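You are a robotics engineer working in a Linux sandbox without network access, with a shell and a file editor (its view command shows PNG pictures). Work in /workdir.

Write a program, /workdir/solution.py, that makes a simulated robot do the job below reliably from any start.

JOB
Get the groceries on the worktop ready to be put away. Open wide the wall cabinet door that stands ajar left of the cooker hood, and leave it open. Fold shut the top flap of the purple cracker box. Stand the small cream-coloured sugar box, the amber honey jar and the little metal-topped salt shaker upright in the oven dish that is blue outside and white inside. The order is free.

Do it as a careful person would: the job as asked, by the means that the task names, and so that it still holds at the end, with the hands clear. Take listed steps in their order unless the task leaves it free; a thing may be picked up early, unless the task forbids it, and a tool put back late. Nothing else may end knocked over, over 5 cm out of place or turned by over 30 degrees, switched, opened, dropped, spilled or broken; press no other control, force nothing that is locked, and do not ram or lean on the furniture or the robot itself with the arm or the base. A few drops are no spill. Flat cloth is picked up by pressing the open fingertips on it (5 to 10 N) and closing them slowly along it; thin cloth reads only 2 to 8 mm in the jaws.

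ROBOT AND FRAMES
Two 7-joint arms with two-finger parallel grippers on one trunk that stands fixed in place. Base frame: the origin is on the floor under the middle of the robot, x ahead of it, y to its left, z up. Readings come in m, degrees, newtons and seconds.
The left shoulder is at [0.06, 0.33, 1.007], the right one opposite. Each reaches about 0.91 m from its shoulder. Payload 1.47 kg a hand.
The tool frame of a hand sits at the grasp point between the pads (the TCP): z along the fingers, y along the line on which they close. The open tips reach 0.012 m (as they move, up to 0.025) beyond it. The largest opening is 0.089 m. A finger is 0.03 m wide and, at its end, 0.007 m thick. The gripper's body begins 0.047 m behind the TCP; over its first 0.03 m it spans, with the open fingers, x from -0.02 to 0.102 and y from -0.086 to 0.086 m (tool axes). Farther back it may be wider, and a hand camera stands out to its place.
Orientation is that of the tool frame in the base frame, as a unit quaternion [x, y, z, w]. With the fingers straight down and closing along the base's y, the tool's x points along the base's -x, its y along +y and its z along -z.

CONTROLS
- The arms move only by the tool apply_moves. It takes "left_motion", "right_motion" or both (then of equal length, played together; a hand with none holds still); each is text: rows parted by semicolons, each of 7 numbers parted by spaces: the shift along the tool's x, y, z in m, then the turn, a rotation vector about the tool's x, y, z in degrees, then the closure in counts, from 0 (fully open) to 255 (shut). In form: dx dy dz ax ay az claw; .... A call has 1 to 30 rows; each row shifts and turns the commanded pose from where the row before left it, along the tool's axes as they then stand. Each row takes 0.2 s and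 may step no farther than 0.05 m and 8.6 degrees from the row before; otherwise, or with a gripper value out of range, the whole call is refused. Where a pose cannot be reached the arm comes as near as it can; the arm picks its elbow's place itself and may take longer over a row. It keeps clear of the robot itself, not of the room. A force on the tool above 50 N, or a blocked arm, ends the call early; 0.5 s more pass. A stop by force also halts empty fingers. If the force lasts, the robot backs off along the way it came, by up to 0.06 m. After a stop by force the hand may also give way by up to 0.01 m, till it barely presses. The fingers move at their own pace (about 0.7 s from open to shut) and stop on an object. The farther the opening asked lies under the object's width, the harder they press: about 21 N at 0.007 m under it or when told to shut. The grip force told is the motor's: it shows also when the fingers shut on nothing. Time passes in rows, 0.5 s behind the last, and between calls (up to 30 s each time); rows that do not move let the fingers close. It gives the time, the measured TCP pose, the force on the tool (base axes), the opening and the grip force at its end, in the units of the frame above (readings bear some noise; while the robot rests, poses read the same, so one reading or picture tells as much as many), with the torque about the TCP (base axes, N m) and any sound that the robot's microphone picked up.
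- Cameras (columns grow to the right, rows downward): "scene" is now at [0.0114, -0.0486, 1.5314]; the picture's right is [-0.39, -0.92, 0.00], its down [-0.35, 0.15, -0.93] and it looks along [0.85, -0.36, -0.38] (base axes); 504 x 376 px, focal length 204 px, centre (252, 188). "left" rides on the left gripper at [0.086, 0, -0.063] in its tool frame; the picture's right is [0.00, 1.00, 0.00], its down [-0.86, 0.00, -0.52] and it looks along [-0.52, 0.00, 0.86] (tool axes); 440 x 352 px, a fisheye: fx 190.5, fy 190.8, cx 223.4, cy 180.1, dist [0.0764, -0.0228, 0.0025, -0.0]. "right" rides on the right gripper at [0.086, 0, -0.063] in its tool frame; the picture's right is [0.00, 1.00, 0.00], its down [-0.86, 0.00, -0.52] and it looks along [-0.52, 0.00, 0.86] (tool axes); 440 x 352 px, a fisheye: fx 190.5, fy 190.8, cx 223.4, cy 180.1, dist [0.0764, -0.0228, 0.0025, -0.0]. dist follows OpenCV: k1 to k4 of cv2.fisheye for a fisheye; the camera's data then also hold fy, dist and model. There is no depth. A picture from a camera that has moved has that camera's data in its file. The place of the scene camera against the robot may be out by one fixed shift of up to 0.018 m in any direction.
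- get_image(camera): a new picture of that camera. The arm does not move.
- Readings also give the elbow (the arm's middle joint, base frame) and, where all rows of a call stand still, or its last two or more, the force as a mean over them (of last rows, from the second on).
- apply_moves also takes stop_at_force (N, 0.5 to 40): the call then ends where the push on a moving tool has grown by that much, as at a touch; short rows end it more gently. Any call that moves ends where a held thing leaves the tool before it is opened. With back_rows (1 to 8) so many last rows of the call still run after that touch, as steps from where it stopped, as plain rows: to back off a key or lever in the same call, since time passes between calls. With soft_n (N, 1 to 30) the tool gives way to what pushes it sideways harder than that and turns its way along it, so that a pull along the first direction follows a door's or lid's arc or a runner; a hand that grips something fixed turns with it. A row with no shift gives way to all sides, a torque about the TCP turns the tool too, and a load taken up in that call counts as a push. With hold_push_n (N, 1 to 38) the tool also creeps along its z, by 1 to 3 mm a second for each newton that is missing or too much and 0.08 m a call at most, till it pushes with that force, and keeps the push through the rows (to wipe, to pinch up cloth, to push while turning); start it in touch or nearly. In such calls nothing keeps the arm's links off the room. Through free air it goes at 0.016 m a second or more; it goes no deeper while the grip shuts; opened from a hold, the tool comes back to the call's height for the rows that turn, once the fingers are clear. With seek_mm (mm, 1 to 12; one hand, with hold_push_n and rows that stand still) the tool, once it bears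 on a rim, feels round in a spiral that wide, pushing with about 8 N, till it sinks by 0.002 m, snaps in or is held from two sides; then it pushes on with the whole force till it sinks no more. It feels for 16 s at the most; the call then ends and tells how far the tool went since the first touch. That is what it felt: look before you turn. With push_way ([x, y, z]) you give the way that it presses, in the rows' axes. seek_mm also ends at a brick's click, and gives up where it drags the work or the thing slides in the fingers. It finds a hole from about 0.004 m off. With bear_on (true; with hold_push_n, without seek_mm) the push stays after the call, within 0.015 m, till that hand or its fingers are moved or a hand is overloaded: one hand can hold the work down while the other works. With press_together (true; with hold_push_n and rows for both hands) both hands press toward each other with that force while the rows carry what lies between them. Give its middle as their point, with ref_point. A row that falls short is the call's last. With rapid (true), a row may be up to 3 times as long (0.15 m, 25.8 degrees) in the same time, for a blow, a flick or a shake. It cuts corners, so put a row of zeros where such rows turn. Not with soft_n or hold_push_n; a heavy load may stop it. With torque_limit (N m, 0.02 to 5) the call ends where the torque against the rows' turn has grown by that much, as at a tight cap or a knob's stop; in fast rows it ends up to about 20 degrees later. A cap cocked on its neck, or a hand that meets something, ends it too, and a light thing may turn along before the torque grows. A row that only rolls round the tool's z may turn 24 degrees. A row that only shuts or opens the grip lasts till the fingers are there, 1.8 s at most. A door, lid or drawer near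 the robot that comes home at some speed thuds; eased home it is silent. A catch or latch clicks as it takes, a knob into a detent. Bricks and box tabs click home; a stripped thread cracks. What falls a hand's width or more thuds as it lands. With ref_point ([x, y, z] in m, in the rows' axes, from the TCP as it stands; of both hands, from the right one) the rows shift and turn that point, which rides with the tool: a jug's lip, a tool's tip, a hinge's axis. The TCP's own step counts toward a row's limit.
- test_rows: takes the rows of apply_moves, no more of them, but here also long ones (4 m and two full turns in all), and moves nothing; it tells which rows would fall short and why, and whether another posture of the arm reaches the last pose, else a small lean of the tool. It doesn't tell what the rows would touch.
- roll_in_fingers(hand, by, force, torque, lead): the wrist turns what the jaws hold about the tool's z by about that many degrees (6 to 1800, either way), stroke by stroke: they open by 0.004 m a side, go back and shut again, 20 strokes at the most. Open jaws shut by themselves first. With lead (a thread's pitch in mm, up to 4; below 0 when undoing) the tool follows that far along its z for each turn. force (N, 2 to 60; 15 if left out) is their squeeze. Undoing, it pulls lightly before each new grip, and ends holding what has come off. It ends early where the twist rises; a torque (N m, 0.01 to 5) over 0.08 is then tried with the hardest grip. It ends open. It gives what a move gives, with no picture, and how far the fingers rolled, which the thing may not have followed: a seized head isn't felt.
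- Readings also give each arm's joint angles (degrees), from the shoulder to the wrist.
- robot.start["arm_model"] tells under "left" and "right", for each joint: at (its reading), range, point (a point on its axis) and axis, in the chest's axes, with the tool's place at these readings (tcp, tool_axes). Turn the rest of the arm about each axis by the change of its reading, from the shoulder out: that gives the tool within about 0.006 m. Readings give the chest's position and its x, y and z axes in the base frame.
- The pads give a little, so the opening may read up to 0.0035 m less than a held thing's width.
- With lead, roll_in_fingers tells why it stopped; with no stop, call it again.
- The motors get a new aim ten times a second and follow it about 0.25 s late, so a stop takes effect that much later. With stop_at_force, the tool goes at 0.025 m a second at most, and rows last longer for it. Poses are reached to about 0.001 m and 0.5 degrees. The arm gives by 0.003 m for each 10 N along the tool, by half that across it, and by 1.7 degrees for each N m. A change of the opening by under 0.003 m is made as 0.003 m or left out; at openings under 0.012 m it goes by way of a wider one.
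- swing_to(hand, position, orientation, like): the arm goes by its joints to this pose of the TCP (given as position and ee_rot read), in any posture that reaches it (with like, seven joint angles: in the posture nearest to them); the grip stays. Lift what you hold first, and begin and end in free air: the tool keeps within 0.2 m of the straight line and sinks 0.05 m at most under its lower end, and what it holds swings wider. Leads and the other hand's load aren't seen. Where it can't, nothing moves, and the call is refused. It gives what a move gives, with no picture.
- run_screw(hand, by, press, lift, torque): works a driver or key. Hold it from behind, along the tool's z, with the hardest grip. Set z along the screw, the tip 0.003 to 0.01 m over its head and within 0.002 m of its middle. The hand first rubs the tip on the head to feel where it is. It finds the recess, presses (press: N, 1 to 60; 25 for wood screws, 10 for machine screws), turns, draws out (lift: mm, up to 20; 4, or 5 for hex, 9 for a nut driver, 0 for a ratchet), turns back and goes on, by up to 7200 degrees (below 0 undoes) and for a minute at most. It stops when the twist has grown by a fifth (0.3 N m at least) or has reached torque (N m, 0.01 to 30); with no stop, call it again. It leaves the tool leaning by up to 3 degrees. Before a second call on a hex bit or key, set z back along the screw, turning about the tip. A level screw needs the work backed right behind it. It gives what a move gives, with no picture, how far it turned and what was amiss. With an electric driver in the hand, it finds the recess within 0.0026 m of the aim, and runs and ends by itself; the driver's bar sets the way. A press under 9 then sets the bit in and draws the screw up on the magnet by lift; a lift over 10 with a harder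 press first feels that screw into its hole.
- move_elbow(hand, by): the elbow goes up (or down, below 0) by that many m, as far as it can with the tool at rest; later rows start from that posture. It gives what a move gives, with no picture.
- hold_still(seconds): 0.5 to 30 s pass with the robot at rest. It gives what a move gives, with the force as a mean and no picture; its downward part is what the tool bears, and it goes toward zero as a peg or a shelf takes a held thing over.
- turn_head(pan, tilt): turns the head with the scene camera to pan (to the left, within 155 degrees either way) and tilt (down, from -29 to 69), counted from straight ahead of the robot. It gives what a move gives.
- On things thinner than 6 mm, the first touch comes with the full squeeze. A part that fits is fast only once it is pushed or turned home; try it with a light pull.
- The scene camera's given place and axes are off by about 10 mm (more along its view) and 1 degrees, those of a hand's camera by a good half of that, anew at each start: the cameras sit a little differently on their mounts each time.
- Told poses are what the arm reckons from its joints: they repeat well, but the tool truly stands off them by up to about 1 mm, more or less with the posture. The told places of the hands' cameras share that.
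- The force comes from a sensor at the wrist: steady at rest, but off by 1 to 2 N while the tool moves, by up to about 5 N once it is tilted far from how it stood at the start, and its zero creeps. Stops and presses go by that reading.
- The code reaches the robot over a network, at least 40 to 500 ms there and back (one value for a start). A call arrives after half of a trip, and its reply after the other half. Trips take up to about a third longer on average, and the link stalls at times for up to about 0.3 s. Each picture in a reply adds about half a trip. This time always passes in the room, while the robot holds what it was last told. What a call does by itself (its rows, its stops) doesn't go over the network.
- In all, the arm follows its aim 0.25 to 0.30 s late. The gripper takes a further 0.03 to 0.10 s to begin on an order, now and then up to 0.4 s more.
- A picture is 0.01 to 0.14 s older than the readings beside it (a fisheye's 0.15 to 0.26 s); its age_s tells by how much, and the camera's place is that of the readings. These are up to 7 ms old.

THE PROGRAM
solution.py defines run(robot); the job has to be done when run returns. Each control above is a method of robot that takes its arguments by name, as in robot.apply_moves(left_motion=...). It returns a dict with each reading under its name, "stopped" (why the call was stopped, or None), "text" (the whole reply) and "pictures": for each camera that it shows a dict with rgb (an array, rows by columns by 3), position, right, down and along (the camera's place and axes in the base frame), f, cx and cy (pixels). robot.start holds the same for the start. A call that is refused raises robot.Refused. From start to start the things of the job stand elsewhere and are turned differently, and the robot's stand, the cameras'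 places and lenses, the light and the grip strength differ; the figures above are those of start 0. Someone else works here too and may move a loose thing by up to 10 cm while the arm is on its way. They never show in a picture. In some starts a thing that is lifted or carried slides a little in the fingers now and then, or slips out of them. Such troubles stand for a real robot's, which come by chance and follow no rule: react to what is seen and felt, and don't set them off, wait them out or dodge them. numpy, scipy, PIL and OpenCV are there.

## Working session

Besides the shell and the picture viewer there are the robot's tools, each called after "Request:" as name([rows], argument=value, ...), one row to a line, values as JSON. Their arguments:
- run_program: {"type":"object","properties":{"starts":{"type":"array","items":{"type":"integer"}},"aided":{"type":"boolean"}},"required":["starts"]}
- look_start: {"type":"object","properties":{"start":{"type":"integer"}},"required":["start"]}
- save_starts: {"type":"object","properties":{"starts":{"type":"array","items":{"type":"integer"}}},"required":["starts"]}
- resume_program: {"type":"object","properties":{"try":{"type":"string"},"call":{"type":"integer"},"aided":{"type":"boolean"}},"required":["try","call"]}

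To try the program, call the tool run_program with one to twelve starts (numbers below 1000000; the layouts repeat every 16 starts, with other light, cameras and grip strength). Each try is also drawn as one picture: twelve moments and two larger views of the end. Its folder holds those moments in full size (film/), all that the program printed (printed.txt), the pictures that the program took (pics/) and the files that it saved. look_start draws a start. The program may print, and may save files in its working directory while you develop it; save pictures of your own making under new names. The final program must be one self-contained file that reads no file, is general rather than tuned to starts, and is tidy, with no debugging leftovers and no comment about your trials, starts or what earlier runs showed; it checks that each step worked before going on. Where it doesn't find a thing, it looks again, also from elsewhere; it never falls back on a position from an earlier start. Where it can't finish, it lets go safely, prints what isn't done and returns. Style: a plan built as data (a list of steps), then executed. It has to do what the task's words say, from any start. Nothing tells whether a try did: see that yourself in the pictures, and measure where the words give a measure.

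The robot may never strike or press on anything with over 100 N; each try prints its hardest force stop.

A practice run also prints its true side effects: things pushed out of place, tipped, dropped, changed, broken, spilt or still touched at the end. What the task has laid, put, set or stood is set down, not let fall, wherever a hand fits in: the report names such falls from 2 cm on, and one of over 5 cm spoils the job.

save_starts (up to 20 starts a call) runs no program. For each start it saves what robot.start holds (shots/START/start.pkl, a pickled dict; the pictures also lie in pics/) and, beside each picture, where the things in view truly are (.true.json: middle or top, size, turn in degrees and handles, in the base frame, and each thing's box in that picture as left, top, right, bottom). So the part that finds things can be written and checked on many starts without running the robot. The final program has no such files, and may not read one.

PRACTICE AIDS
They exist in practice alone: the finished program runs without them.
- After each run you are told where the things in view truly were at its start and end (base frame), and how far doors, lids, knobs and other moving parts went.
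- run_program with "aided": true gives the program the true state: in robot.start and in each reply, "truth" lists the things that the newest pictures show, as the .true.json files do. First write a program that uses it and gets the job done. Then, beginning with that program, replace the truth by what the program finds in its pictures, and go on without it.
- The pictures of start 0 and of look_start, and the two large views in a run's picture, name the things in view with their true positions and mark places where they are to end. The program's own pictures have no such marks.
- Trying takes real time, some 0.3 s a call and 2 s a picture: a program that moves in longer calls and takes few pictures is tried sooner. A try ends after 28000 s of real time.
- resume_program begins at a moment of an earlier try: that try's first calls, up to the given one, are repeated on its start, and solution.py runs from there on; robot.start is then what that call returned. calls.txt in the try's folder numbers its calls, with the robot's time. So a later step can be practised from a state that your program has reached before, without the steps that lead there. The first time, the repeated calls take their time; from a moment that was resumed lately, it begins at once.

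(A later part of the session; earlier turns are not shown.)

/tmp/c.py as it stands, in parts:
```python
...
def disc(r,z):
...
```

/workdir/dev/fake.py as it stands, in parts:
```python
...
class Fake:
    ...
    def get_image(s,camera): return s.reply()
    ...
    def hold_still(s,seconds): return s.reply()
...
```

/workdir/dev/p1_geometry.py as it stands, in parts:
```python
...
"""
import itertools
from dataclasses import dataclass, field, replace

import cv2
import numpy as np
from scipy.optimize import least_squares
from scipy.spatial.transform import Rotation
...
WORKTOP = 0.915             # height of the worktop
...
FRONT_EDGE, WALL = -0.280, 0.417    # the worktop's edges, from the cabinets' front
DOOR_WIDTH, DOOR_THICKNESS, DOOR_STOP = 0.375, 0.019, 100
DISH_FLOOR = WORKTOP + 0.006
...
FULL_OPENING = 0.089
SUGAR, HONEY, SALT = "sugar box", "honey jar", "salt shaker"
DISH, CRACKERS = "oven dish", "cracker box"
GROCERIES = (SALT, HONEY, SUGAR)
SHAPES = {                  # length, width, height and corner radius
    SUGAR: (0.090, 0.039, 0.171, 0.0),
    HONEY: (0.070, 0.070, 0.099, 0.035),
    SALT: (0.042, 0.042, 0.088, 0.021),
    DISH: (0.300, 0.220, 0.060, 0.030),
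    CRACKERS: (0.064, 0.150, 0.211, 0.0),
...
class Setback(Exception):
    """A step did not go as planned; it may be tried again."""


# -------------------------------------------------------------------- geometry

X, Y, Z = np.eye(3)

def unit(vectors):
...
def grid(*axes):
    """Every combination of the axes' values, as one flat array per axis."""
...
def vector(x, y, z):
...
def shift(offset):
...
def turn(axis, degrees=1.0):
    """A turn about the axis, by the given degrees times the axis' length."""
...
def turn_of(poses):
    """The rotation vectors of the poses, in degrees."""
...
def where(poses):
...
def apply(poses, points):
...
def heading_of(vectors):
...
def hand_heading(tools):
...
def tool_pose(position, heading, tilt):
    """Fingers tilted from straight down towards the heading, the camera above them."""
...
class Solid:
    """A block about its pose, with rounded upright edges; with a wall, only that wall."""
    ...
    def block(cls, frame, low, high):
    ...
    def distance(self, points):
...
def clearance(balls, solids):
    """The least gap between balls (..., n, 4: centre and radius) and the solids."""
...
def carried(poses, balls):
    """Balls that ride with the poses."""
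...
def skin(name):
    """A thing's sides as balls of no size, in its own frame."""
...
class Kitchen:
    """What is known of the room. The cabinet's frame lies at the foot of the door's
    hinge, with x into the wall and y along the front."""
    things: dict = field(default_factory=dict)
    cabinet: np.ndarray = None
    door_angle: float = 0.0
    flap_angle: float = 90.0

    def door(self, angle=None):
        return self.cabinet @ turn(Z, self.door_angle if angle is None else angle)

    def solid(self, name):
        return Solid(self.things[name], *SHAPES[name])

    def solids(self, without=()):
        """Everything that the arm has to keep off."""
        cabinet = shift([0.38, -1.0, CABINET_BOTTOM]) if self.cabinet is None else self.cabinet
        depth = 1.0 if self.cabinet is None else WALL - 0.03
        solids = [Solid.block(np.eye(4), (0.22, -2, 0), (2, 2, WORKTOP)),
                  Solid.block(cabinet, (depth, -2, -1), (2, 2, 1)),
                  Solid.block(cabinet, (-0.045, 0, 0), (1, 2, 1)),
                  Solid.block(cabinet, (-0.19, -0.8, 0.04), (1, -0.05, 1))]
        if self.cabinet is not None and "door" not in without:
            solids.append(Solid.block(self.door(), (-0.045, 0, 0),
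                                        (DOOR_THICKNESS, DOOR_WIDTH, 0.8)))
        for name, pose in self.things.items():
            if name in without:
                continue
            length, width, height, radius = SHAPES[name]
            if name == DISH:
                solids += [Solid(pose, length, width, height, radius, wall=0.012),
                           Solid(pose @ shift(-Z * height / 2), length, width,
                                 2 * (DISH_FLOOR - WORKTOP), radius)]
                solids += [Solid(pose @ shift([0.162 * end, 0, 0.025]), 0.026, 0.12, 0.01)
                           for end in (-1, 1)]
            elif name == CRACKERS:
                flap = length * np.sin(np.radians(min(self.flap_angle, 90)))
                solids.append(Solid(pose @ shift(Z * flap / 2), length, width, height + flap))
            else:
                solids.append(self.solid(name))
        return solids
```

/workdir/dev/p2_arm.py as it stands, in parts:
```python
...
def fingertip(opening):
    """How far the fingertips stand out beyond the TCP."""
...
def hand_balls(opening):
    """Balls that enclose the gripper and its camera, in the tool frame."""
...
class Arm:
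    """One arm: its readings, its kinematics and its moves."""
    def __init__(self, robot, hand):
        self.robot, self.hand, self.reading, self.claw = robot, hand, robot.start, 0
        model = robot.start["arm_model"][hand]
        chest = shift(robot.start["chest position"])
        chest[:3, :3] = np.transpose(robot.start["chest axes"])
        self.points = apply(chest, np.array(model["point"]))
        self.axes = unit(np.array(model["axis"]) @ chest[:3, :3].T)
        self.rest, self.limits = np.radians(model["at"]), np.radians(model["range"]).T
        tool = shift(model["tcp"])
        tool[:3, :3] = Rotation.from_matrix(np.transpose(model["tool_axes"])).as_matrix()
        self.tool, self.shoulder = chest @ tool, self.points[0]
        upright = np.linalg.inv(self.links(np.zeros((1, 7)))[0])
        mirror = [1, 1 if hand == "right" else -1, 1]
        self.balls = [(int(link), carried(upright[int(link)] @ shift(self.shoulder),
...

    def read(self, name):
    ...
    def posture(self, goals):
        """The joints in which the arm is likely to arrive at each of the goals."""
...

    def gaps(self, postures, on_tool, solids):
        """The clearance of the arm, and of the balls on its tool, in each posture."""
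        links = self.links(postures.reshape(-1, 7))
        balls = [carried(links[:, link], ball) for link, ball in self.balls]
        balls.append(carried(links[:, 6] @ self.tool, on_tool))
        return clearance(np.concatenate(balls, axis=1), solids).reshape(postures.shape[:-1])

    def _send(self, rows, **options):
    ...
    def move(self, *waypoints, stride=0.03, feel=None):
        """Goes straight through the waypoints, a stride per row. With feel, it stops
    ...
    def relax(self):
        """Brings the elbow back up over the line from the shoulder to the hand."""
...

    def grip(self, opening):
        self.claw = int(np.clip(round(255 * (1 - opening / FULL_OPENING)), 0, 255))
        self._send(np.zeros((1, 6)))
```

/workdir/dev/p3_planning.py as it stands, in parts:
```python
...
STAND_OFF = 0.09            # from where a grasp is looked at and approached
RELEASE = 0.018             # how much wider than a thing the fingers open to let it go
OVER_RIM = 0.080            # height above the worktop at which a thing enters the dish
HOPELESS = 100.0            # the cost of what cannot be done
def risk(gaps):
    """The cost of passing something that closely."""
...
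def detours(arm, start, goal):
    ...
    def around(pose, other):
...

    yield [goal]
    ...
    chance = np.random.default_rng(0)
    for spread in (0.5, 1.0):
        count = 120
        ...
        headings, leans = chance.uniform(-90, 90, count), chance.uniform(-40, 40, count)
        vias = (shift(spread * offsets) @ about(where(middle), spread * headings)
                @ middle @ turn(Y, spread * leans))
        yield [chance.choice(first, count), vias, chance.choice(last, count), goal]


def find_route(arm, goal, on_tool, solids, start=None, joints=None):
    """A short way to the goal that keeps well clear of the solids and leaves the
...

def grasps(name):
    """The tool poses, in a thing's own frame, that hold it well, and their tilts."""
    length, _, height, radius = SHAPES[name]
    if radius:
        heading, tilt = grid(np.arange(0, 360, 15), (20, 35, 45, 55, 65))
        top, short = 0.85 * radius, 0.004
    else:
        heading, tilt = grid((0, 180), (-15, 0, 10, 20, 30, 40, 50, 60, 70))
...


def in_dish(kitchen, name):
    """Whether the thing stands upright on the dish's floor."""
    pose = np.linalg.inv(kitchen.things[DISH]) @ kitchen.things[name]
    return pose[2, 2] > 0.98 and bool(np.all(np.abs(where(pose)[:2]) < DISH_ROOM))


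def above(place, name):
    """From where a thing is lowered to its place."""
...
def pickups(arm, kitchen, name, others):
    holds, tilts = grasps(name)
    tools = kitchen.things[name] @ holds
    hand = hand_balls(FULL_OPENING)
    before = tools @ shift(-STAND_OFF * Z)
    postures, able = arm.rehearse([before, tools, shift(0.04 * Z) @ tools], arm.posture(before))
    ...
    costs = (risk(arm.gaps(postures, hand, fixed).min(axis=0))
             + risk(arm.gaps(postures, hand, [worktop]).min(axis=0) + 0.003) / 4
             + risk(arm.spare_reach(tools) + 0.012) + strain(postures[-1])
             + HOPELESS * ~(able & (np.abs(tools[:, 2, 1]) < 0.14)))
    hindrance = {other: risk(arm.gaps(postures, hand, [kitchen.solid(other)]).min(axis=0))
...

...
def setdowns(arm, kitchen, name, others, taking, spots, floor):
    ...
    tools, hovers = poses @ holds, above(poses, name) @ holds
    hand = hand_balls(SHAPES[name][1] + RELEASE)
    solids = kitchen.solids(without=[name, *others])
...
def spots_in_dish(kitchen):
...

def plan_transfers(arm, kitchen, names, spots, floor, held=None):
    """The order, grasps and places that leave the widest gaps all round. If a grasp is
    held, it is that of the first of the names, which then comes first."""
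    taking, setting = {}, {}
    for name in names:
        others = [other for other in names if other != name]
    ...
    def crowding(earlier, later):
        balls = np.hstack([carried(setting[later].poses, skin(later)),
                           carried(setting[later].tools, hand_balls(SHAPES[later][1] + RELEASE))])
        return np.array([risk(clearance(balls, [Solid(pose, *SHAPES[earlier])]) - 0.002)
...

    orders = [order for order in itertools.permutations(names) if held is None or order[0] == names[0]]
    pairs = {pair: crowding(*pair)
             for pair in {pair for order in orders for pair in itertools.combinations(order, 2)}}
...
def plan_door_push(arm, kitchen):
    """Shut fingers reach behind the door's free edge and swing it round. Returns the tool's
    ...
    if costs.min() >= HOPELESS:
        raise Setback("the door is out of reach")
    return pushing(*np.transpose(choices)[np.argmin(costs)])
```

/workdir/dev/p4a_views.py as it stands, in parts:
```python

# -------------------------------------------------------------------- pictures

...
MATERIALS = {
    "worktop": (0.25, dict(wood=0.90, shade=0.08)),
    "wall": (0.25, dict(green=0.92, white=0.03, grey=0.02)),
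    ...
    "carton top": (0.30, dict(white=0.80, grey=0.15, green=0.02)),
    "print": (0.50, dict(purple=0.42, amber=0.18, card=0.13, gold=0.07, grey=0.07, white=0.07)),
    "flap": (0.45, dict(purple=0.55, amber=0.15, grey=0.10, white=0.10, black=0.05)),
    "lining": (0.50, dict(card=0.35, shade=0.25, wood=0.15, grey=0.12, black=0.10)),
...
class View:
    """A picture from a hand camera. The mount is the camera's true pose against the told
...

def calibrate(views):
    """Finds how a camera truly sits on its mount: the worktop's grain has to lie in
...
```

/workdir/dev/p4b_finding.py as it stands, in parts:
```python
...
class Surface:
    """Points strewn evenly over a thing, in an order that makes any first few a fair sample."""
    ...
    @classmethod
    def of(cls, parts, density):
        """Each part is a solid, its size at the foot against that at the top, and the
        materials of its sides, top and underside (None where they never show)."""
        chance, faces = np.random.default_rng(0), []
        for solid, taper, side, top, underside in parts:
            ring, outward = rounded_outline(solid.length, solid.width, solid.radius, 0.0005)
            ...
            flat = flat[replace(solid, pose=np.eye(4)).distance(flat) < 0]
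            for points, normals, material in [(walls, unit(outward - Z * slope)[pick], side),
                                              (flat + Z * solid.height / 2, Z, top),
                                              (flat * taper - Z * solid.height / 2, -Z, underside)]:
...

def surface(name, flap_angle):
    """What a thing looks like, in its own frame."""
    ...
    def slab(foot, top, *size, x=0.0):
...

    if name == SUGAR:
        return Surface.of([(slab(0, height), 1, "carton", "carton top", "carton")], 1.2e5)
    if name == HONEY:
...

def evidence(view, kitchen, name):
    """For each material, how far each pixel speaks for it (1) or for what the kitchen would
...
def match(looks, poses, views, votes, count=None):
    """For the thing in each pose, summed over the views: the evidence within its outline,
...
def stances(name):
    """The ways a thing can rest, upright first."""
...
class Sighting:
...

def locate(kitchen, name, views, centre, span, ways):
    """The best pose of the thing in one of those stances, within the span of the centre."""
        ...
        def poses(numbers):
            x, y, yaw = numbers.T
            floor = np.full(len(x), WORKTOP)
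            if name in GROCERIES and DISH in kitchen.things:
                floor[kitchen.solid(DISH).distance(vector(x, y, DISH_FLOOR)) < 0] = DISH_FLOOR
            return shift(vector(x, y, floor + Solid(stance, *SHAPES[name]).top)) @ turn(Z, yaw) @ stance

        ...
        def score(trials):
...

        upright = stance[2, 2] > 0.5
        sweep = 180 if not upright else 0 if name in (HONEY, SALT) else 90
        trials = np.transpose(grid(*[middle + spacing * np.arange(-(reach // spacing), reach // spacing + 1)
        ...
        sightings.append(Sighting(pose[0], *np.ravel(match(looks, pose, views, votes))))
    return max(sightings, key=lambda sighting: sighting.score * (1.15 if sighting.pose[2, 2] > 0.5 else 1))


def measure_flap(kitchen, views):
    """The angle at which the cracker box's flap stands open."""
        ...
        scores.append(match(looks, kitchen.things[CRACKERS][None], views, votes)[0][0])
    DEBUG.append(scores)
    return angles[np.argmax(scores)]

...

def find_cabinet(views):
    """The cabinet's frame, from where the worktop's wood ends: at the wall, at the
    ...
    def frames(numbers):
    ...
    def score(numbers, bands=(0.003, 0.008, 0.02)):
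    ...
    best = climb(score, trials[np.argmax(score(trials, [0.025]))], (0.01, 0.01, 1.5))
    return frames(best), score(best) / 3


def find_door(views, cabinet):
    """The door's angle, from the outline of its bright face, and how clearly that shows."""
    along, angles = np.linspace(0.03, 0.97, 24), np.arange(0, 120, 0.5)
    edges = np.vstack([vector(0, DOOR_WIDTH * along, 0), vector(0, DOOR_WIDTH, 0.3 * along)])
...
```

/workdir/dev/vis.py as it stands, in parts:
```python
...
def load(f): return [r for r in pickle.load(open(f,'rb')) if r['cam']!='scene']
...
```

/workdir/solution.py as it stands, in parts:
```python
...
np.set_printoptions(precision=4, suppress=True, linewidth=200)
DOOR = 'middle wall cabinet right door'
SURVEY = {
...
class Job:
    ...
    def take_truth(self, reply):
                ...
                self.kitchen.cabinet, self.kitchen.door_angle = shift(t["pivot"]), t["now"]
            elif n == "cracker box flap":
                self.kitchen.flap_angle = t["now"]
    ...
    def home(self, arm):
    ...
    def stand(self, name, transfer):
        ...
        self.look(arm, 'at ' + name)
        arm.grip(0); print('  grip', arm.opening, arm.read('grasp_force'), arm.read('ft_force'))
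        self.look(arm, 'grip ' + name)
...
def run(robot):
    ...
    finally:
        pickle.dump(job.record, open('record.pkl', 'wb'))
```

View /workdir/dev/m1.png

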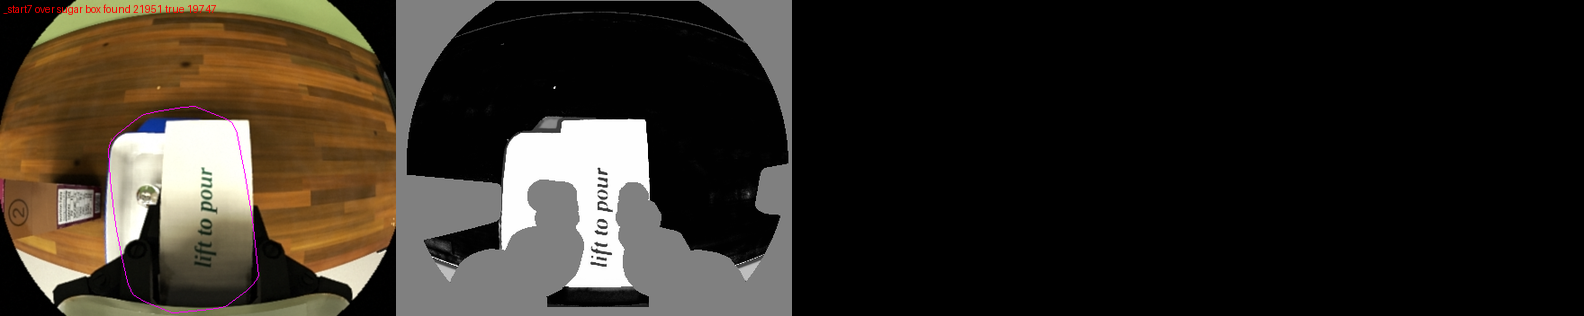

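```bash
cd /workdir/dev; export OMP_NUM_THREADS=1 OPENBLAS_NUM_THREADS=1
python3 - <<'E'
s=open('p2_arm.py').read()
s=s.replace('''        self.robot, self.hand, self.reading, self.claw = robot, hand, robot.start, 0
''','''        self.robot, self.hand, self.reading, self.claw = robot, hand, robot.start, 0
        self.mount = None           # the camera's true pose against the told one, once known
''')
s=s.replace('''    def gaps(self, postures, on_tool, solids):
        """The clearance of the arm, and of the balls on its tool, in each posture."""
        links = self.links(postures.reshape(-1, 7))
        balls = [carried(links[:, link], ball) for link, ball in self.balls]
        balls.append(carried(links[:, 6] @ self.tool, on_tool))
        return clearance(np.concatenate(balls, axis=1), solids).reshape(postures.shape[:-1])
''','''    def body(self, postures, on_tool):
        """The balls that enclose the arm in each posture, with those on its tool."""
        links = self.links(postures.reshape(-1, 7))
        balls = [carried(links[:, link], ball) for link, ball in self.balls]
        return np.concatenate([*balls, carried(links[:, 6] @ self.tool, on_tool)], axis=1)

    def gaps(self, postures, on_tool, solids):
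        return clearance(self.body(postures, on_tool), solids).reshape(postures.shape[:-1])
''')
s=s.replace('''    def grip(self, opening):
        self.claw = int(np.clip(round(255 * (1 - opening / FULL_OPENING)), 0, 255))
        self._send(np.zeros((1, 6)))''','''    def grip(self, opening):
        claw = int(np.clip(round(255 * (1 - opening / FULL_OPENING)), 0, 255))
        if claw != self.claw:
            self.claw = claw
            self._send(np.zeros((1, 6)))

    def wait(self, seconds):
        self.reading = self.robot.hold_still(seconds=seconds)''')
open('p2_arm.py','w').write(s)

s=open('p3_planning.py').read()
s=s.replace('''RELEASE = 0.018             # how much wider than a thing the fingers open to let it go
''','''APPROACH, RELEASE = 0.030, 0.018    # how much wider than a thing the fingers open for these
''')
s=s.replace('''def grasps(name):
    """The tool poses, in a thing's own frame, that hold it well, and their tilts."""
    length, _, height, radius = SHAPES[name]
    if radius:
        heading, tilt = grid(np.arange(0, 360, 15), (20, 35, 45, 55, 65))
        top, short = 0.85 * radius, 0.004
''','''def upright(pose):
    return pose[2, 2] > 0.5


def spread(name, wider):
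    return min(SHAPES[name][1] + wider, FULL_OPENING)


def grasps(name, lying):
    """The tool poses, in a thing's own frame, that hold it well, and their tilts."""
    length, _, height, radius = SHAPES[name]
    if lying:
        heading, tilt = grid((0, 180), (-65, -55, -45, -35, 35, 45, 55, 65))
        top, short = 0.85 * length / 2, max(0.004, 0.031 - length / 2) * np.sign(tilt)
    elif radius:
        heading, tilt = grid(np.arange(0, 360, 15), (20, 35, 45, 55, 65))
        top, short = 0.85 * radius, 0.004
''')
s=s.replace("return pose[2, 2] > 0.98 and bool(","return upright(pose) and bool(")
s=s.replace('''    holds, tilts = grasps(name)
    tools = kitchen.things[name] @ holds
    hand = hand_balls(FULL_OPENING)
''','''    holds, tilts = grasps(name, not upright(kitchen.things[name]))
    tools = kitchen.things[name] @ holds
    hand, gripping = hand_balls(spread(name, APPROACH)), hand_balls(spread(name, 0))
''')
s=s.replace("risk(arm.gaps(postures, hand, [worktop]).min(axis=0) + 0.003) / 4","risk(arm.gaps(postures, gripping, [worktop]).min(axis=0) + 0.003) / 4")
s=s.replace("hand_balls(SHAPES[name][1] + RELEASE)","hand_balls(spread(name, RELEASE))").replace("hand_balls(SHAPES[later][1] + RELEASE)","hand_balls(spread(later, RELEASE))")
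s=s.replace("for spread in (0.5, 1.0):","for scatter in (0.5, 1.0):").replace("spread * offsets","scatter * offsets").replace("spread * headings","scatter * headings").replace("spread * leans","scatter * leans")
s=s.replace('''def plan_transfers(arm, kitchen, names, spots, floor, held=None):
    """The order, grasps and places that leave the widest gaps all round. If a grasp is
    held, it is that of the first of the names, which then comes first."""
    taking, setting = {}, {}
''','''def plan_transfers(arm, kitchen, orders, spots, floor, held=None):
    """The order (one of those given), grasps and places that leave the widest gaps all
    round. If a grasp is held, it is that of the first thing."""
    names, taking, setting = orders[0], {}, {}
''')
s=s.replace('''    orders = [order for order in itertools.permutations(names) if held is None or order[0] == names[0]]
''','')
s=s.replace("+ HOPELESS * ~(able & (np.abs(tools[:, 2, 1]) < 0.14)))","+ HOPELESS * ~(able & (np.abs(tools[:, 2, 1]) < 0.14) & (tools[:, 2, 2] < 0)))")
open('p3_planning.py','w').write(s)

s=open('p4a_views.py').read()
s=s.replace('''"worktop": (0.25, dict(wood=0.90, shade=0.08)),''','''"worktop": (0.25, dict(wood=0.87, shade=0.08, white=0.01, grey=0.01, black=0.01)),''')
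s=s.replace('''    "print": (0.50, dict(purple=0.42, amber=0.18, card=0.13, gold=0.07, grey=0.07, white=0.07)),
''','''    "print": (0.50, dict(purple=0.58, amber=0.22, gold=0.10, card=0.03, grey=0.02, white=0.01)),
    "packet": (0.50, dict(purple=0.30, card=0.25, amber=0.15, wood=0.10, grey=0.10, white=0.07)),
''')
open('p4a_views.py','w').write(s)

s=open('p4b_finding.py').read()
s=s.replace('''        materials of its sides, top and underside (None where they never show)."""''','''        materials of its ends, sides, top and underside (None where they never show)."""''')
s=s.replace("for solid, taper, side, top, underside in parts:","for solid, taper, end, side, top, underside in parts:")
s=s.replace('''            for points, normals, material in [(walls, unit(outward - Z * slope)[pick], side),
''','''            facing, ends = unit(outward - Z * slope)[pick], np.abs(outward[pick, 0]) > 0.7
            for points, normals, material in [(walls[ends], facing[ends], end),
                                              (walls[~ends], facing[~ends], side),
''')
a=s.index('    if name == SUGAR:\n        return Surface'); b=s.index('def evidence(')
s=s[:a]+'''    def disc(foot, top, across):
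        return slab(foot, top, across, across, across / 2)

    flap = shift([length / 2, 0, height / 2]) @ turn(Y, flap_angle)
    return Surface.of(*{
        SUGAR: (1.2e5, [(slab(0, height), 1, "carton", "carton", "carton top", "carton")]),
        HONEY: (2e5, [(slab(0, 0.078), 1, "jar", "jar", None, "jar"),
                      (disc(0.078, 0.085, 0.058), 1.2, "jar", "jar", None, None),
                      (disc(0.085, height, 0.06), 1, "gilt", "gilt", "gilt", None)]),
        SALT: (4e5, [(disc(0.003, 0.064, 0.036), 1.05, "salt", "salt", None, "salt"),
                     (disc(0.064, 0.08, 0.038), 1, "chrome", "chrome", None, None),
                     (disc(0.08, height, 0.02), 1.9, "chrome", "chrome", "chrome", None)]),
        DISH: (6e4, [(slab(0, 0.056), 0.9, "enamel", "enamel", None, None),
                     (slab(0.056, height, 0.293, 0.213, 0.028), 1, None, None, "glaze", None),
                     *[(slab(0.05, 0.057, 0.025, 0.11, 0.01, x=x), 1, None, None, "enamel", None)
                       for x in (-0.162, 0.162)]]),
        CRACKERS: (8e4, [(slab(0, height), 1, "print", "packet", "lining" if flap_angle else None, None),
                         (Solid.block(flap, (-length, -width / 2, 0), (0, width / 2, 0.001)),
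                          1, None, None, "flap", "lining")]),
    }[name])


'''+s[b:]
s=s.replace("def of(cls, parts, density):","def of(cls, density, parts):")
s=s.replace('''        upright = stance[2, 2] > 0.5
        sweep = 180 if not upright else''','''        sweep = 180 if not upright(stance) else''').replace("(1.15 if sighting.pose[2, 2] > 0.5 else 1)","(1.15 if upright(sighting.pose) else 1)")
s=s.replace("np.linspace(0.03, 0.97, 24), np.arange(0, 120, 0.5)","np.linspace(0.03, 0.97, 24), np.arange(8, 120, 0.5)")
s=s.replace("    DEBUG.append(scores)\n","")
open('p4b_finding.py','w').write(s)
E
cat > p5_job.py <<'E'


# ----------------------------------------------------------------------- steps

# From where each hand looks over the worktop (place, heading and tilt): first as a rule,
# then if something is still missing.
LOOKOUTS = {
    "right": ([((0.35, -0.33, 1.26), 0, 42), ((0.35, -0.58, 1.26), -15, 48),
               ((0.53, -0.46, 1.24), 15, 60), ((0.54, -0.17, 1.25), 0, 48),
               ((0.36, -0.08, 1.27), 30, 40)],
              [((0.52, 0.0, 1.27), 20, 35), ((0.64, -0.28, 1.22), 0, 50),
               ((0.52, -0.64, 1.23), 25, 45), ((0.32, -0.46, 1.23), 0, 25),
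               ((0.32, -0.2, 1.23), 10, 25)]),
    "left": ([((0.50, 0.44, 1.28), -45, 52), ((0.34, 0.14, 1.29), -15, 48),
              ((0.31, 0.36, 1.28), -15, 52)],
             [((0.55, 0.2, 1.3), -20, 35), ((0.42, 0.52, 1.27), -60, 55),
              ((0.30, 0.33, 1.28), 0, 35)]),
}
WIDE_OPEN = 88              # the least angle at which the door counts as wide open


class Job:
    """The robot at work in the kitchen."""

    def __init__(self, robot):
        self.robot, self.kitchen = robot, Kitchen()
        self.left, self.right = Arm(robot, "left"), Arm(robot, "right")
        self.order = list(GROCERIES)
        self.load = None            # the Transfer of the thing in the right hand
        self.set_down = set()       # the things that the hand has stood in the dish

    # Moving

    def go(self, arm, goal, stride=0.035):
        """Takes the hand, with what it holds, round everything to the goal."""
        if (goal[2, 2] > 0.34) != (arm.pose[2, 2] > 0.34):
            rests = [tool_pose([0.48, arm.shoulder[1], 1.26], 0, 58),
                     tool_pose([0.42, arm.shoulder[1], 1.34], 0, 116)]
            first, second = rests[::-1] if arm.pose[2, 2] > 0.34 else rests
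            self.go(arm, first)
            arm.relax()
            arm.move(second)
        on_tool, without = hand_balls(arm.opening), []
        if self.load and arm is self.right:
            without = [self.load.name]
            on_tool = np.vstack([on_tool, carried(np.linalg.inv(self.load.grasp), skin(self.load.name))])
        route = find_route(arm, goal, on_tool, self.kitchen.solids(without))
        if route is None:
            raise Setback(f"the {arm.hand} arm has no clear way")
        arm.move(*route, stride=stride)

    def rest(self, arm):
        """Brings the hand up in front of its shoulder, with the arm untwisted."""
        self.go(arm, tool_pose([0.48, arm.shoulder[1], 1.26], 0, 58))
        arm.relax()

    def wake(self):
        """Turns the hands round so that their cameras face the worktop."""
        for arm in (self.right, self.left):
            if abs(hand_heading(arm.pose)) > 120:
                side, place = np.sign(arm.shoulder[1]), where(arm.pose)
                arm.move(tool_pose(place + [0, 0, 0.01], -120 * side, 0),
                         tool_pose(place + [0.03, 0, 0.04], 0, 25) @ turn(Z, 50 * side), stride=0.04)

    # Looking

    def look(self, arm):
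        arm.wait(0.5)
        picture = self.robot.get_image(camera=arm.hand)["pictures"][arm.hand]
        balls = np.vstack([each.body(each.joints, hand_balls(each.opening))[0]
                           for each in (self.left, self.right)])
        return View(picture, np.eye(4) if arm.mount is None else arm.mount, arm.pose, balls)

    def tour(self, arm, lookouts):
        """Views from those of the lookouts that the hand can get to."""
        views = []
        for lookout in lookouts:
            with suppress(NoWay):
                self.go(arm, tool_pose(*lookout), stride=0.04)
                views.append(self.look(arm))
        if not views:
            raise NoWay(f"the {arm.hand} hand gets to no lookout")
        return views

    def survey(self, names=(DISH, CRACKERS, SUGAR, HONEY, SALT)):
        """Finds the things anew; it looks from further places for those that it misses."""
        views = {self.right: [], self.left: []}
        for further in (0, 1):
            finders = {name: self.left if name == CRACKERS else self.right for name in names}
            for arm in views:
                if arm in finders.values():
                    arm.grip(0)
                    views[arm] += self.tour(arm, LOOKOUTS[arm.hand][further])
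                    if arm.mount is None:
                        arm.mount = calibrate(views[arm])
            if self.kitchen.cabinet is None:
                self.kitchen.cabinet = find_cabinet(views[self.right])
            if self.kitchen.cabinet is not None:
                names = [name for name in names if not self.find(name, views[finders[name]])]
            if not names:
                break

    def convincing(self, name, sighting):
        """White things show only faintly against the white of the dish."""
        inside = name != DISH and self.kitchen.floor(where(sighting.pose)) > WORKTOP
        return sighting.quality > (0.15 if inside else 0.35)

    def find(self, name, views):
        """Searches the whole worktop for the thing."""
        kitchen = self.kitchen
        middle = apply(kitchen.cabinet, np.array([[(FRONT_EDGE + WALL) / 2, 0.5, 0]]))[0]
        sighting = locate(kitchen, name, views, middle[:2], (0.35, 0.7), stances(name))
        if sighting.shown > 1.2 and self.convincing(name, sighting):
            kitchen.things[name] = sighting.pose
            if name == CRACKERS:
                kitchen.flap_angle = measure_flap(kitchen, views)
            return True
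        if name in self.set_down and name in kitchen.things:
            check = assess(kitchen, name, views)
            if check.shown < 1 or check.quality > 0:
                return True
        kitchen.things.pop(name, None)
        return False

    def track(self, name, views):
        """Finds the thing again near where it was, and tells how far it has moved."""
        known = self.pose_of(name)
        sighting = locate(self.kitchen, name, views, where(known)[:2], 0.12, [shift(-where(known)) @ known])
        if sighting.shown < 0.2 or not self.convincing(name, sighting):
            raise Setback(f"the {name} is no longer where it was")
        self.kitchen.things[name] = sighting.pose
        return np.abs(carried(sighting.pose, skin(name)) - carried(known, skin(name))).max()

    def pose_of(self, name):
        if name not in self.kitchen.things:
            raise Setback(f"the {name} was not found")
        return self.kitchen.things[name]

    def look_at_door(self):
        """Measures the door's angle, from further places if it does not show clearly."""
        if self.kitchen.cabinet is None:
            raise Setback("the cabinet was not found")
        x, y, _ = where(self.kitchen.cabinet)
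        self.right.grip(0)
        views = []
        for offsets in ((0.42, 0.22), (0.55, 0.32, 0.1)):
            views += self.tour(self.right, [((max(x - 0.33, 0.35), y + offset, 1.32), -70 * offset, 122)
                                            for offset in offsets])
            angle, clarity = find_door(views, self.kitchen.cabinet)
            if clarity > 0.2:
                self.kitchen.door_angle = angle
                return
        raise Setback("the door does not show clearly")

    # The flap

    def flap_is_shut(self):
        return CRACKERS in self.kitchen.things and self.kitchen.flap_angle < 5

    def fold_flap(self):
        """A fingertip sweeps the flap forward and down, and presses its tab home."""
        arm = self.left

        def fingertip_at(angle, lift):
            length, _, height, _ = SHAPES[CRACKERS]
            hinge = self.pose_of(CRACKERS) @ shift([length / 2, 0, height / 2])
            tip = apply(turn(Y, angle), np.array([-0.046 * X]))[0] + lift * Z
            return hinge @ tool_pose(tip, 0, 35) @ shift([0.015, 0, -fingertip(0)])

        arm.grip(0)
        for _ in range(3):
            self.go(arm, fingertip_at(60, 0.1) @ shift([-0.07, 0, 0]) @ turn(Y, 15))
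            views = [self.look(arm)]
            self.go(arm, fingertip_at(60, 0.09))
            if self.track(CRACKERS, [*views, self.look(arm)]) < 0.015:
                break
        start = max(self.kitchen.flap_angle + 30, 100)
        arm.move(fingertip_at(start, 0.04),
                 *[fingertip_at(angle, 0.004) for angle in np.linspace(start, 8, 6)], stride=0.006)
        if not arm.move(fingertip_at(0, -0.012), stride=0.0015, feel=4):
            raise Setback("the finger missed the flap")
        arm.move(fingertip_at(0, 0.03), fingertip_at(60, 0.09), stride=0.015)
        self.survey([CRACKERS])

    # The groceries

    def stands_in_dish(self, name):
        return (name in self.set_down and {name, DISH} <= set(self.kitchen.things)
                and in_dish(self.kitchen, name))

    def choose_order(self):
        names = [name for name in GROCERIES if name in self.kitchen.things]
        if names and DISH in self.kitchen.things:
            transfers = plan_transfers(self.right, self.kitchen, list(itertools.permutations(names)),
                                       spots_in_dish(self.kitchen), DISH_FLOOR)
            self.order = [transfer.name for transfer in transfers] + sorted(set(GROCERIES) - set(names))

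    def plan_transfer(self, name, held=None):
        """How to bring the thing into the dish, leaving room for those that are to follow."""
        self.pose_of(name), self.pose_of(DISH)
        waiting = [other for other in self.order if other != name and other in self.kitchen.things
                   and not self.stands_in_dish(other)]
        transfer = plan_transfers(self.right, self.kitchen, [(name, *waiting)],
                                  spots_in_dish(self.kitchen), DISH_FLOOR, held)[0]
        if transfer.cost >= HOPELESS / 4:
            raise NoWay(f"there is no way to bring the {name} into the dish")
        return transfer

    def pick_up(self, name):
        arm, things = self.right, self.kitchen.things
        arm.grip(spread(name, APPROACH))
        for _ in range(4):
            transfer = self.plan_transfer(name)
            self.go(arm, things[name] @ transfer.grasp @ shift(-STAND_OFF * Z))
            if self.track(name, [self.look(arm)]) > 0.008:
                continue
            arm.move(things[name] @ transfer.grasp @ shift(-STAND_OFF / 2 * Z), stride=0.015)
            if self.track(name, [self.look(arm)]) < 0.008:
                break
            arm.move(arm.pose @ shift(-STAND_OFF / 2 * Z), stride=0.015)
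        else:
            raise Setback(f"the {name} does not stay in one place")
        grasp = things[name] @ transfer.grasp
        if arm.move(grasp @ shift(-0.04 * Z), grasp, stride=0.005, feel=6):
            raise Setback(f"the fingers bumped into something by the {name}")
        self.set_down.discard(name)
        arm.grip(0)
        if abs(arm.opening - SHAPES[name][1] + 0.002) > 0.006:
            raise Setback(f"the fingers did not close on the {name}")
        arm.grip(arm.opening - 0.008)
        self.load = replace(transfer, place=things[name])
        arm.move(shift(0.02 * Z) @ grasp, stride=0.007)
        return transfer

    def put_down(self, place):
        """Lowers the load till it stands, lets go of it and draws the hand back."""
        arm, name = self.right, self.load.name
        tool = place @ self.load.grasp
        if arm.move(shift(0.03 * Z) @ tool, stride=0.005, feel=5):
            raise Setback(f"something is in the way of the {name}")
        arm.move(shift(-0.012 * Z) @ tool, stride=0.002, feel=3.5)
        arm.grip(spread(name, RELEASE))
        self.load, self.kitchen.things[name] = None, place
        arm.move(arm.pose @ shift(-STAND_OFF * Z), stride=0.012)

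    def stand_in_dish(self, name):
        arm = self.right
        self.rest(arm)
        transfer = self.pick_up(name)
        for _ in range(3):
            self.go(arm, above(transfer.place, name) @ transfer.grasp, stride=0.018)
            self.kitchen.things[name] = arm.pose @ np.linalg.inv(transfer.grasp)
            views = [self.look(arm)]
            if assess(self.kitchen, DISH, views).quality > 0.85:
                break
            self.track(DISH, views)
            transfer = self.plan_transfer(name, transfer.grasp)
        self.put_down(transfer.place)
        self.set_down.add(name)
        self.look(arm)
        self.survey([DISH, SUGAR, HONEY, SALT])

    # The door

    def door_is_open(self):
        return self.kitchen.door_angle >= WIDE_OPEN

    def open_door(self):
        """The shut fingers reach behind the door's edge and swing it round to its stop."""
        arm, kitchen = self.right, self.kitchen
        self.look_at_door()
        pushing, start = plan_door_push(arm, kitchen), kitchen.door_angle
        self.go(arm, pushing(start, 0.06, 0.08))
        if arm.move(pushing(start, 0.06), stride=0.005, feel=6):
            raise Setback("the fingers did not get behind the door")
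        if not arm.move(*[pushing(angle) for angle in np.linspace(start, 90, 12)], stride=0.005, feel=8):
            arm.move(*[pushing(DOOR_STOP + more) for more in (-5, 0, 5)], stride=0.002, feel=4)
        eased = arm.pose @ np.linalg.inv(pushing(DOOR_STOP)) @ pushing(DOOR_STOP - 10, 0.05)
        arm.move(eased, eased @ shift(-0.06 * Z), stride=0.015)
        kitchen.door_angle = DOOR_STOP
        self.look_at_door()

    # Setbacks

    def let_go(self):
        """Puts back what the hand still holds, and draws both hands clear."""
        arm = self.right
        if self.load:
            name = self.load.name
            arm.wait(1.0)
            if arm.opening > SHAPES[name][1] - 0.008:
                with suppress(Setback):
                    arm.move(shift(0.02 * Z) @ arm.pose, stride=0.01)
                    self.go(arm, above(self.load.place, name) @ self.load.grasp, stride=0.018)
                    self.put_down(self.load.place)
        if self.load:
            if arm.opening > SHAPES[name][1] - 0.008:
                with suppress(Setback):
                    arm.move(shift(Z * (WORKTOP + 0.02 - arm.pose[2, 3])) @ arm.pose, stride=0.003, feel=3.5)
            self.load = None
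            self.kitchen.things.pop(name, None)
        if 0.01 < arm.opening:
            arm.grip(FULL_OPENING)
        for arm in (self.left, self.right):
            if not 1.2 < arm.pose[2, 3] < 1.4:
                with suppress(Setback):
                    arm.move(shift(0.03 * Z) @ arm.pose @ shift(-STAND_OFF * Z), stride=0.012)


@dataclass
class Step:
    aim: str
    is_done: Callable[[], bool]
    do: Callable[[], None]
    tries: int = 3


def make_plan(job):
    """The job as a list of steps."""
    return [Step("fold the cracker box's flap shut", job.flap_is_shut, job.fold_flap),
            *[Step(f"stand the {name} in the oven dish", partial(job.stands_in_dish, name),
                   partial(job.stand_in_dish, name), tries=6) for name in job.order],
            Step("open the cabinet door wide", job.door_is_open, job.open_door)]


def carry_out(job, step):
    """Tries the step till it is done, clearing up and looking again after each setback."""
    for _ in range(step.tries):
        if step.is_done():
            return
        try:
            step.do()
        except Setback as setback:
            print(f"Setback in trying to {step.aim}: {setback}.")
            job.let_go()
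            with suppress(Setback):
                job.survey()
            if isinstance(setback, NoWay):
                return


def run(robot):
    job = Job(robot)
    with suppress(Setback):
        job.wake()
        job.survey()
        job.look_at_door()
        job.rest(job.right)
        job.choose_order()
    plan = make_plan(job)
    for _ in range(3):
        for step in plan:
            carry_out(job, step)
        with suppress(Setback):
            job.survey()
        if all(step.is_done() for step in plan):
            break
    for step in plan:
        print("Done:" if step.is_done() else "NOT DONE:", step.aim)
E
python3 - <<'E'
s=open('p1_geometry.py').read()
s=s.replace('''import itertools
from dataclasses import dataclass, field, replace
''','''import itertools
from contextlib import suppress
from dataclasses import dataclass, field, replace
from functools import lru_cache, partial
from typing import Callable
''')
s=s.replace('''    """A step did not go as planned; it may be tried again."""
''','''    """A step did not go as planned; it may be tried again."""


class NoWay(Setback):
    """As things stand, the arm cannot get there."""
''')
s=s.replace('''    def solids(self, without=()):''','''    def floor(self, places):
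        """The height at which a thing would stand there."""
        if DISH not in self.things:
            return np.full(places.shape[:-1], WORKTOP)
        inside = self.solid(DISH).distance(places * [1, 1, 0] + Z * DISH_FLOOR) < 0
        return np.where(inside, DISH_FLOOR, WORKTOP)

    def solids(self, without=()):''')
s=s.replace("door_angle: float = 0.0","door_angle: float = 30.0").replace("flap_angle: float = 90.0","flap_angle: float = 60.0")
open('p1_geometry.py','w').write(s)
s=open('p3_planning.py').read()
s=s.replace('raise Setback("the door is out of reach")','raise NoWay("the door is out of reach")')
open('p3_planning.py','w').write(s)
s=open('p5_job.py').read()
s=s.replace('raise Setback(f"the {arm.hand} arm has no clear way")','raise NoWay(f"the {arm.hand} arm has no clear way")')
open('p5_job.py','w').write(s)
s=open('p4b_finding.py').read()
s=s.replace("def surface(name","@lru_cache(maxsize=None)\ndef surface(name")
s=s.replace('''            floor = np.full(len(x), WORKTOP)
            if name in GROCERIES and DISH in kitchen.things:
                floor[kitchen.solid(DISH).distance(vector(x, y, DISH_FLOOR)) < 0] = DISH_FLOOR
''','''            floor = kitchen.floor(vector(x, y, 0)) if name in GROCERIES else WORKTOP
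''')
s=s.replace('''def locate(''','''def assess(kitchen, name, views):
    """How well the views bear out the thing's known pose."""
    pose, votes = kitchen.things[name], [evidence(view, kitchen, name) for view in views]
    return Sighting(pose, *np.ravel(match(surface(name, kitchen.flap_angle), pose[None], views, votes)))


def locate(''')
s=s.replace("    return frames(best), score(best) / 3","    return frames(best) if score(best) > 0.6 * len(views) else None")
open('p4b_finding.py','w').write(s)
E
cat > p9_spy.py <<'E'


# ------------------------------------------------------------ development spy
import pickle, sys, time, copy, traceback
np.set_printoptions(precision=3, suppress=True, linewidth=200)
RECORD, TRUTH, _run = [], {}, run


class Spy:
    def __init__(self, robot):
        self._robot, self.start, self.Refused, self.t = robot, robot.start, robot.Refused, 0
        self.note(robot.start)

    def note(self, reply):
        self.last = reply
        for t in reply.get('truth') or []:
            old = TRUTH.get(t['name'])
            if old and t['name'] in SHAPES and np.linalg.norm(np.subtract(old['centre'], t['centre'])) > 0.006:
                print('      truth', t['name'], old['centre'], '->', t['centre'], 'tilt', t['tilt'])
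            TRUTH[t['name']] = t

    def __getattr__(self, name):
        def call(**kw):
            reply = getattr(self._robot, name)(**kw)
            self.note(reply); self.t = reply.get('t', self.t)
            sound = [line for line in reply['text'].split('\n') if 'sound' in line.lower() or 'click' in line or 'thud' in line]
            if reply['stopped'] or sound:
                print('    %.0fs' % self.t, name, (reply['stopped'] or '')[:90], sound)
            return reply
        return call


def _error(name, pose):
    t = TRUTH.get(name)
    if not t: return ''
    yaw = (heading_of(pose[:3, 0]) - t['yaw'] - (90 if name == CRACKERS else 0) + 90) % 180 - 90
    return 'err %s%s%s' % (((where(pose) - t['centre']) * 1000).round().astype(int), '' if name in (HONEY, SALT) else ' %.0f°' % yaw, '' if upright(pose) == (t['tilt'] < 45) else ' WRONG STANCE')


def _wrap(owner, name, after):
    inner = getattr(owner, name) if owner else globals()[name]
    def outer(*a, **k):
        t0 = time.time(); r = inner(*a, **k); after(r, time.time() - t0, *a, **k); return r
    setattr(owner, name, outer) if owner else globals().__setitem__(name, outer)


def _looked(view, dt, job, arm):
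    stack = [f.name for f in traceback.extract_stack()][-7:-2]
    pic = dict(job.robot.last['pictures'][arm.hand]); pic['rgb'] = np.uint8(pic['rgb'])
    RECORD.append(dict(tag=' '.join(n for n in stack if n not in ('outer', 'run', 'carry_out', 'tour') and n[0] != '<'), cam=arm.hand, pic=pic, tool=arm.pose, opening=arm.opening, t=job.robot.t,
                       balls=np.vstack([e.body(e.joints, hand_balls(e.opening))[0] for e in (job.left, job.right)]), mount=arm.mount,
                       truth=job.robot.last.get('truth') or [], alltruth=dict(TRUTH), kitchen=copy.deepcopy(vars(job.kitchen))))


_wrap(Job, 'look', _looked)
_wrap(None, 'locate', lambda s, dt, k, n, v, c, span, w: print('  locate[%d] %-11s %s%s q%.2f s%.1f %s' % (len(RECORD) - 1, n, where(s.pose)[:2], '' if upright(s.pose) else ' LYING', s.quality, s.shown, _error(n, s.pose))))
_wrap(None, 'assess', lambda s, dt, k, n, v: print('  assess[%d] %-11s q%.2f s%.1f %s' % (len(RECORD) - 1, n, s.quality, s.shown, _error(n, s.pose))))
_wrap(None, 'measure_flap', lambda a, dt, *r: print('  flap', a, 'true', TRUTH.get('cracker box flap', {}).get('now')))
_wrap(None, 'find_door', lambda a, dt, *r: print('  door[%d] %.1f %.2f' % (len(RECORD) - 1, *a), 'true', TRUTH.get('middle wall cabinet right door', {}).get('now')))
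_wrap(None, 'find_cabinet', lambda c, dt, *r: print('  cabinet', None if c is None else (where(c), heading_of(c[:3, 0]).round(1)), TRUTH.get('middle wall cabinet right door', {}).get('pivot')))
_wrap(None, 'calibrate', lambda m, dt, *r: print('  mount', where(m) * 1000, turn_of(m)))
_wrap(Job, 'plan_transfer', lambda t, dt, job, n, *a: print('PLAN %.0fs %s cost %.2f tilt %.0f heading %.0f -> %.0f' % (job.robot.t, n, t.cost, np.degrees(np.arccos(-t.grasp[2, 2])), hand_heading(job.kitchen.things[n] @ t.grasp), hand_heading(t.place @ t.grasp))))
_wrap(Arm, 'grip', lambda r, dt, arm, o: 0.02 < arm.opening and o < arm.opening - 0.004 and print('    grip %.4f -> %.4f %.0f N' % (o, arm.opening, arm.read('grasp_force'))))


def run(robot):
    sys.stdout = open('log.txt', 'w', buffering=1)
    t0 = time.process_time(); spy = Spy(robot)
    try:
        _run(spy)
    except BaseException:
        print(traceback.format_exc()); raise
    finally:
        print('END sim %.0fs cpu %.0fs' % (spy.t, time.process_time() - t0))
        pickle.dump(RECORD, open('record.pkl', 'wb'))
E
cat > build.sh <<'E'
cd /workdir; cat dev/p1_geometry.py dev/p2_arm.py dev/p3_planning.py dev/p4a_views.py dev/p4b_finding.py dev/p5_job.py > dev/clean.py
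if [ "$1" = spy ]; then cat dev/clean.py dev/p9_spy.py > solution.py; else cp dev/clean.py solution.py; fi
python3 -c "import solution"
E
sh build.sh spy; python3 -m pyflakes clean.py 2>&1 | head
```

```text
python3.13: No module named pyflakes
```

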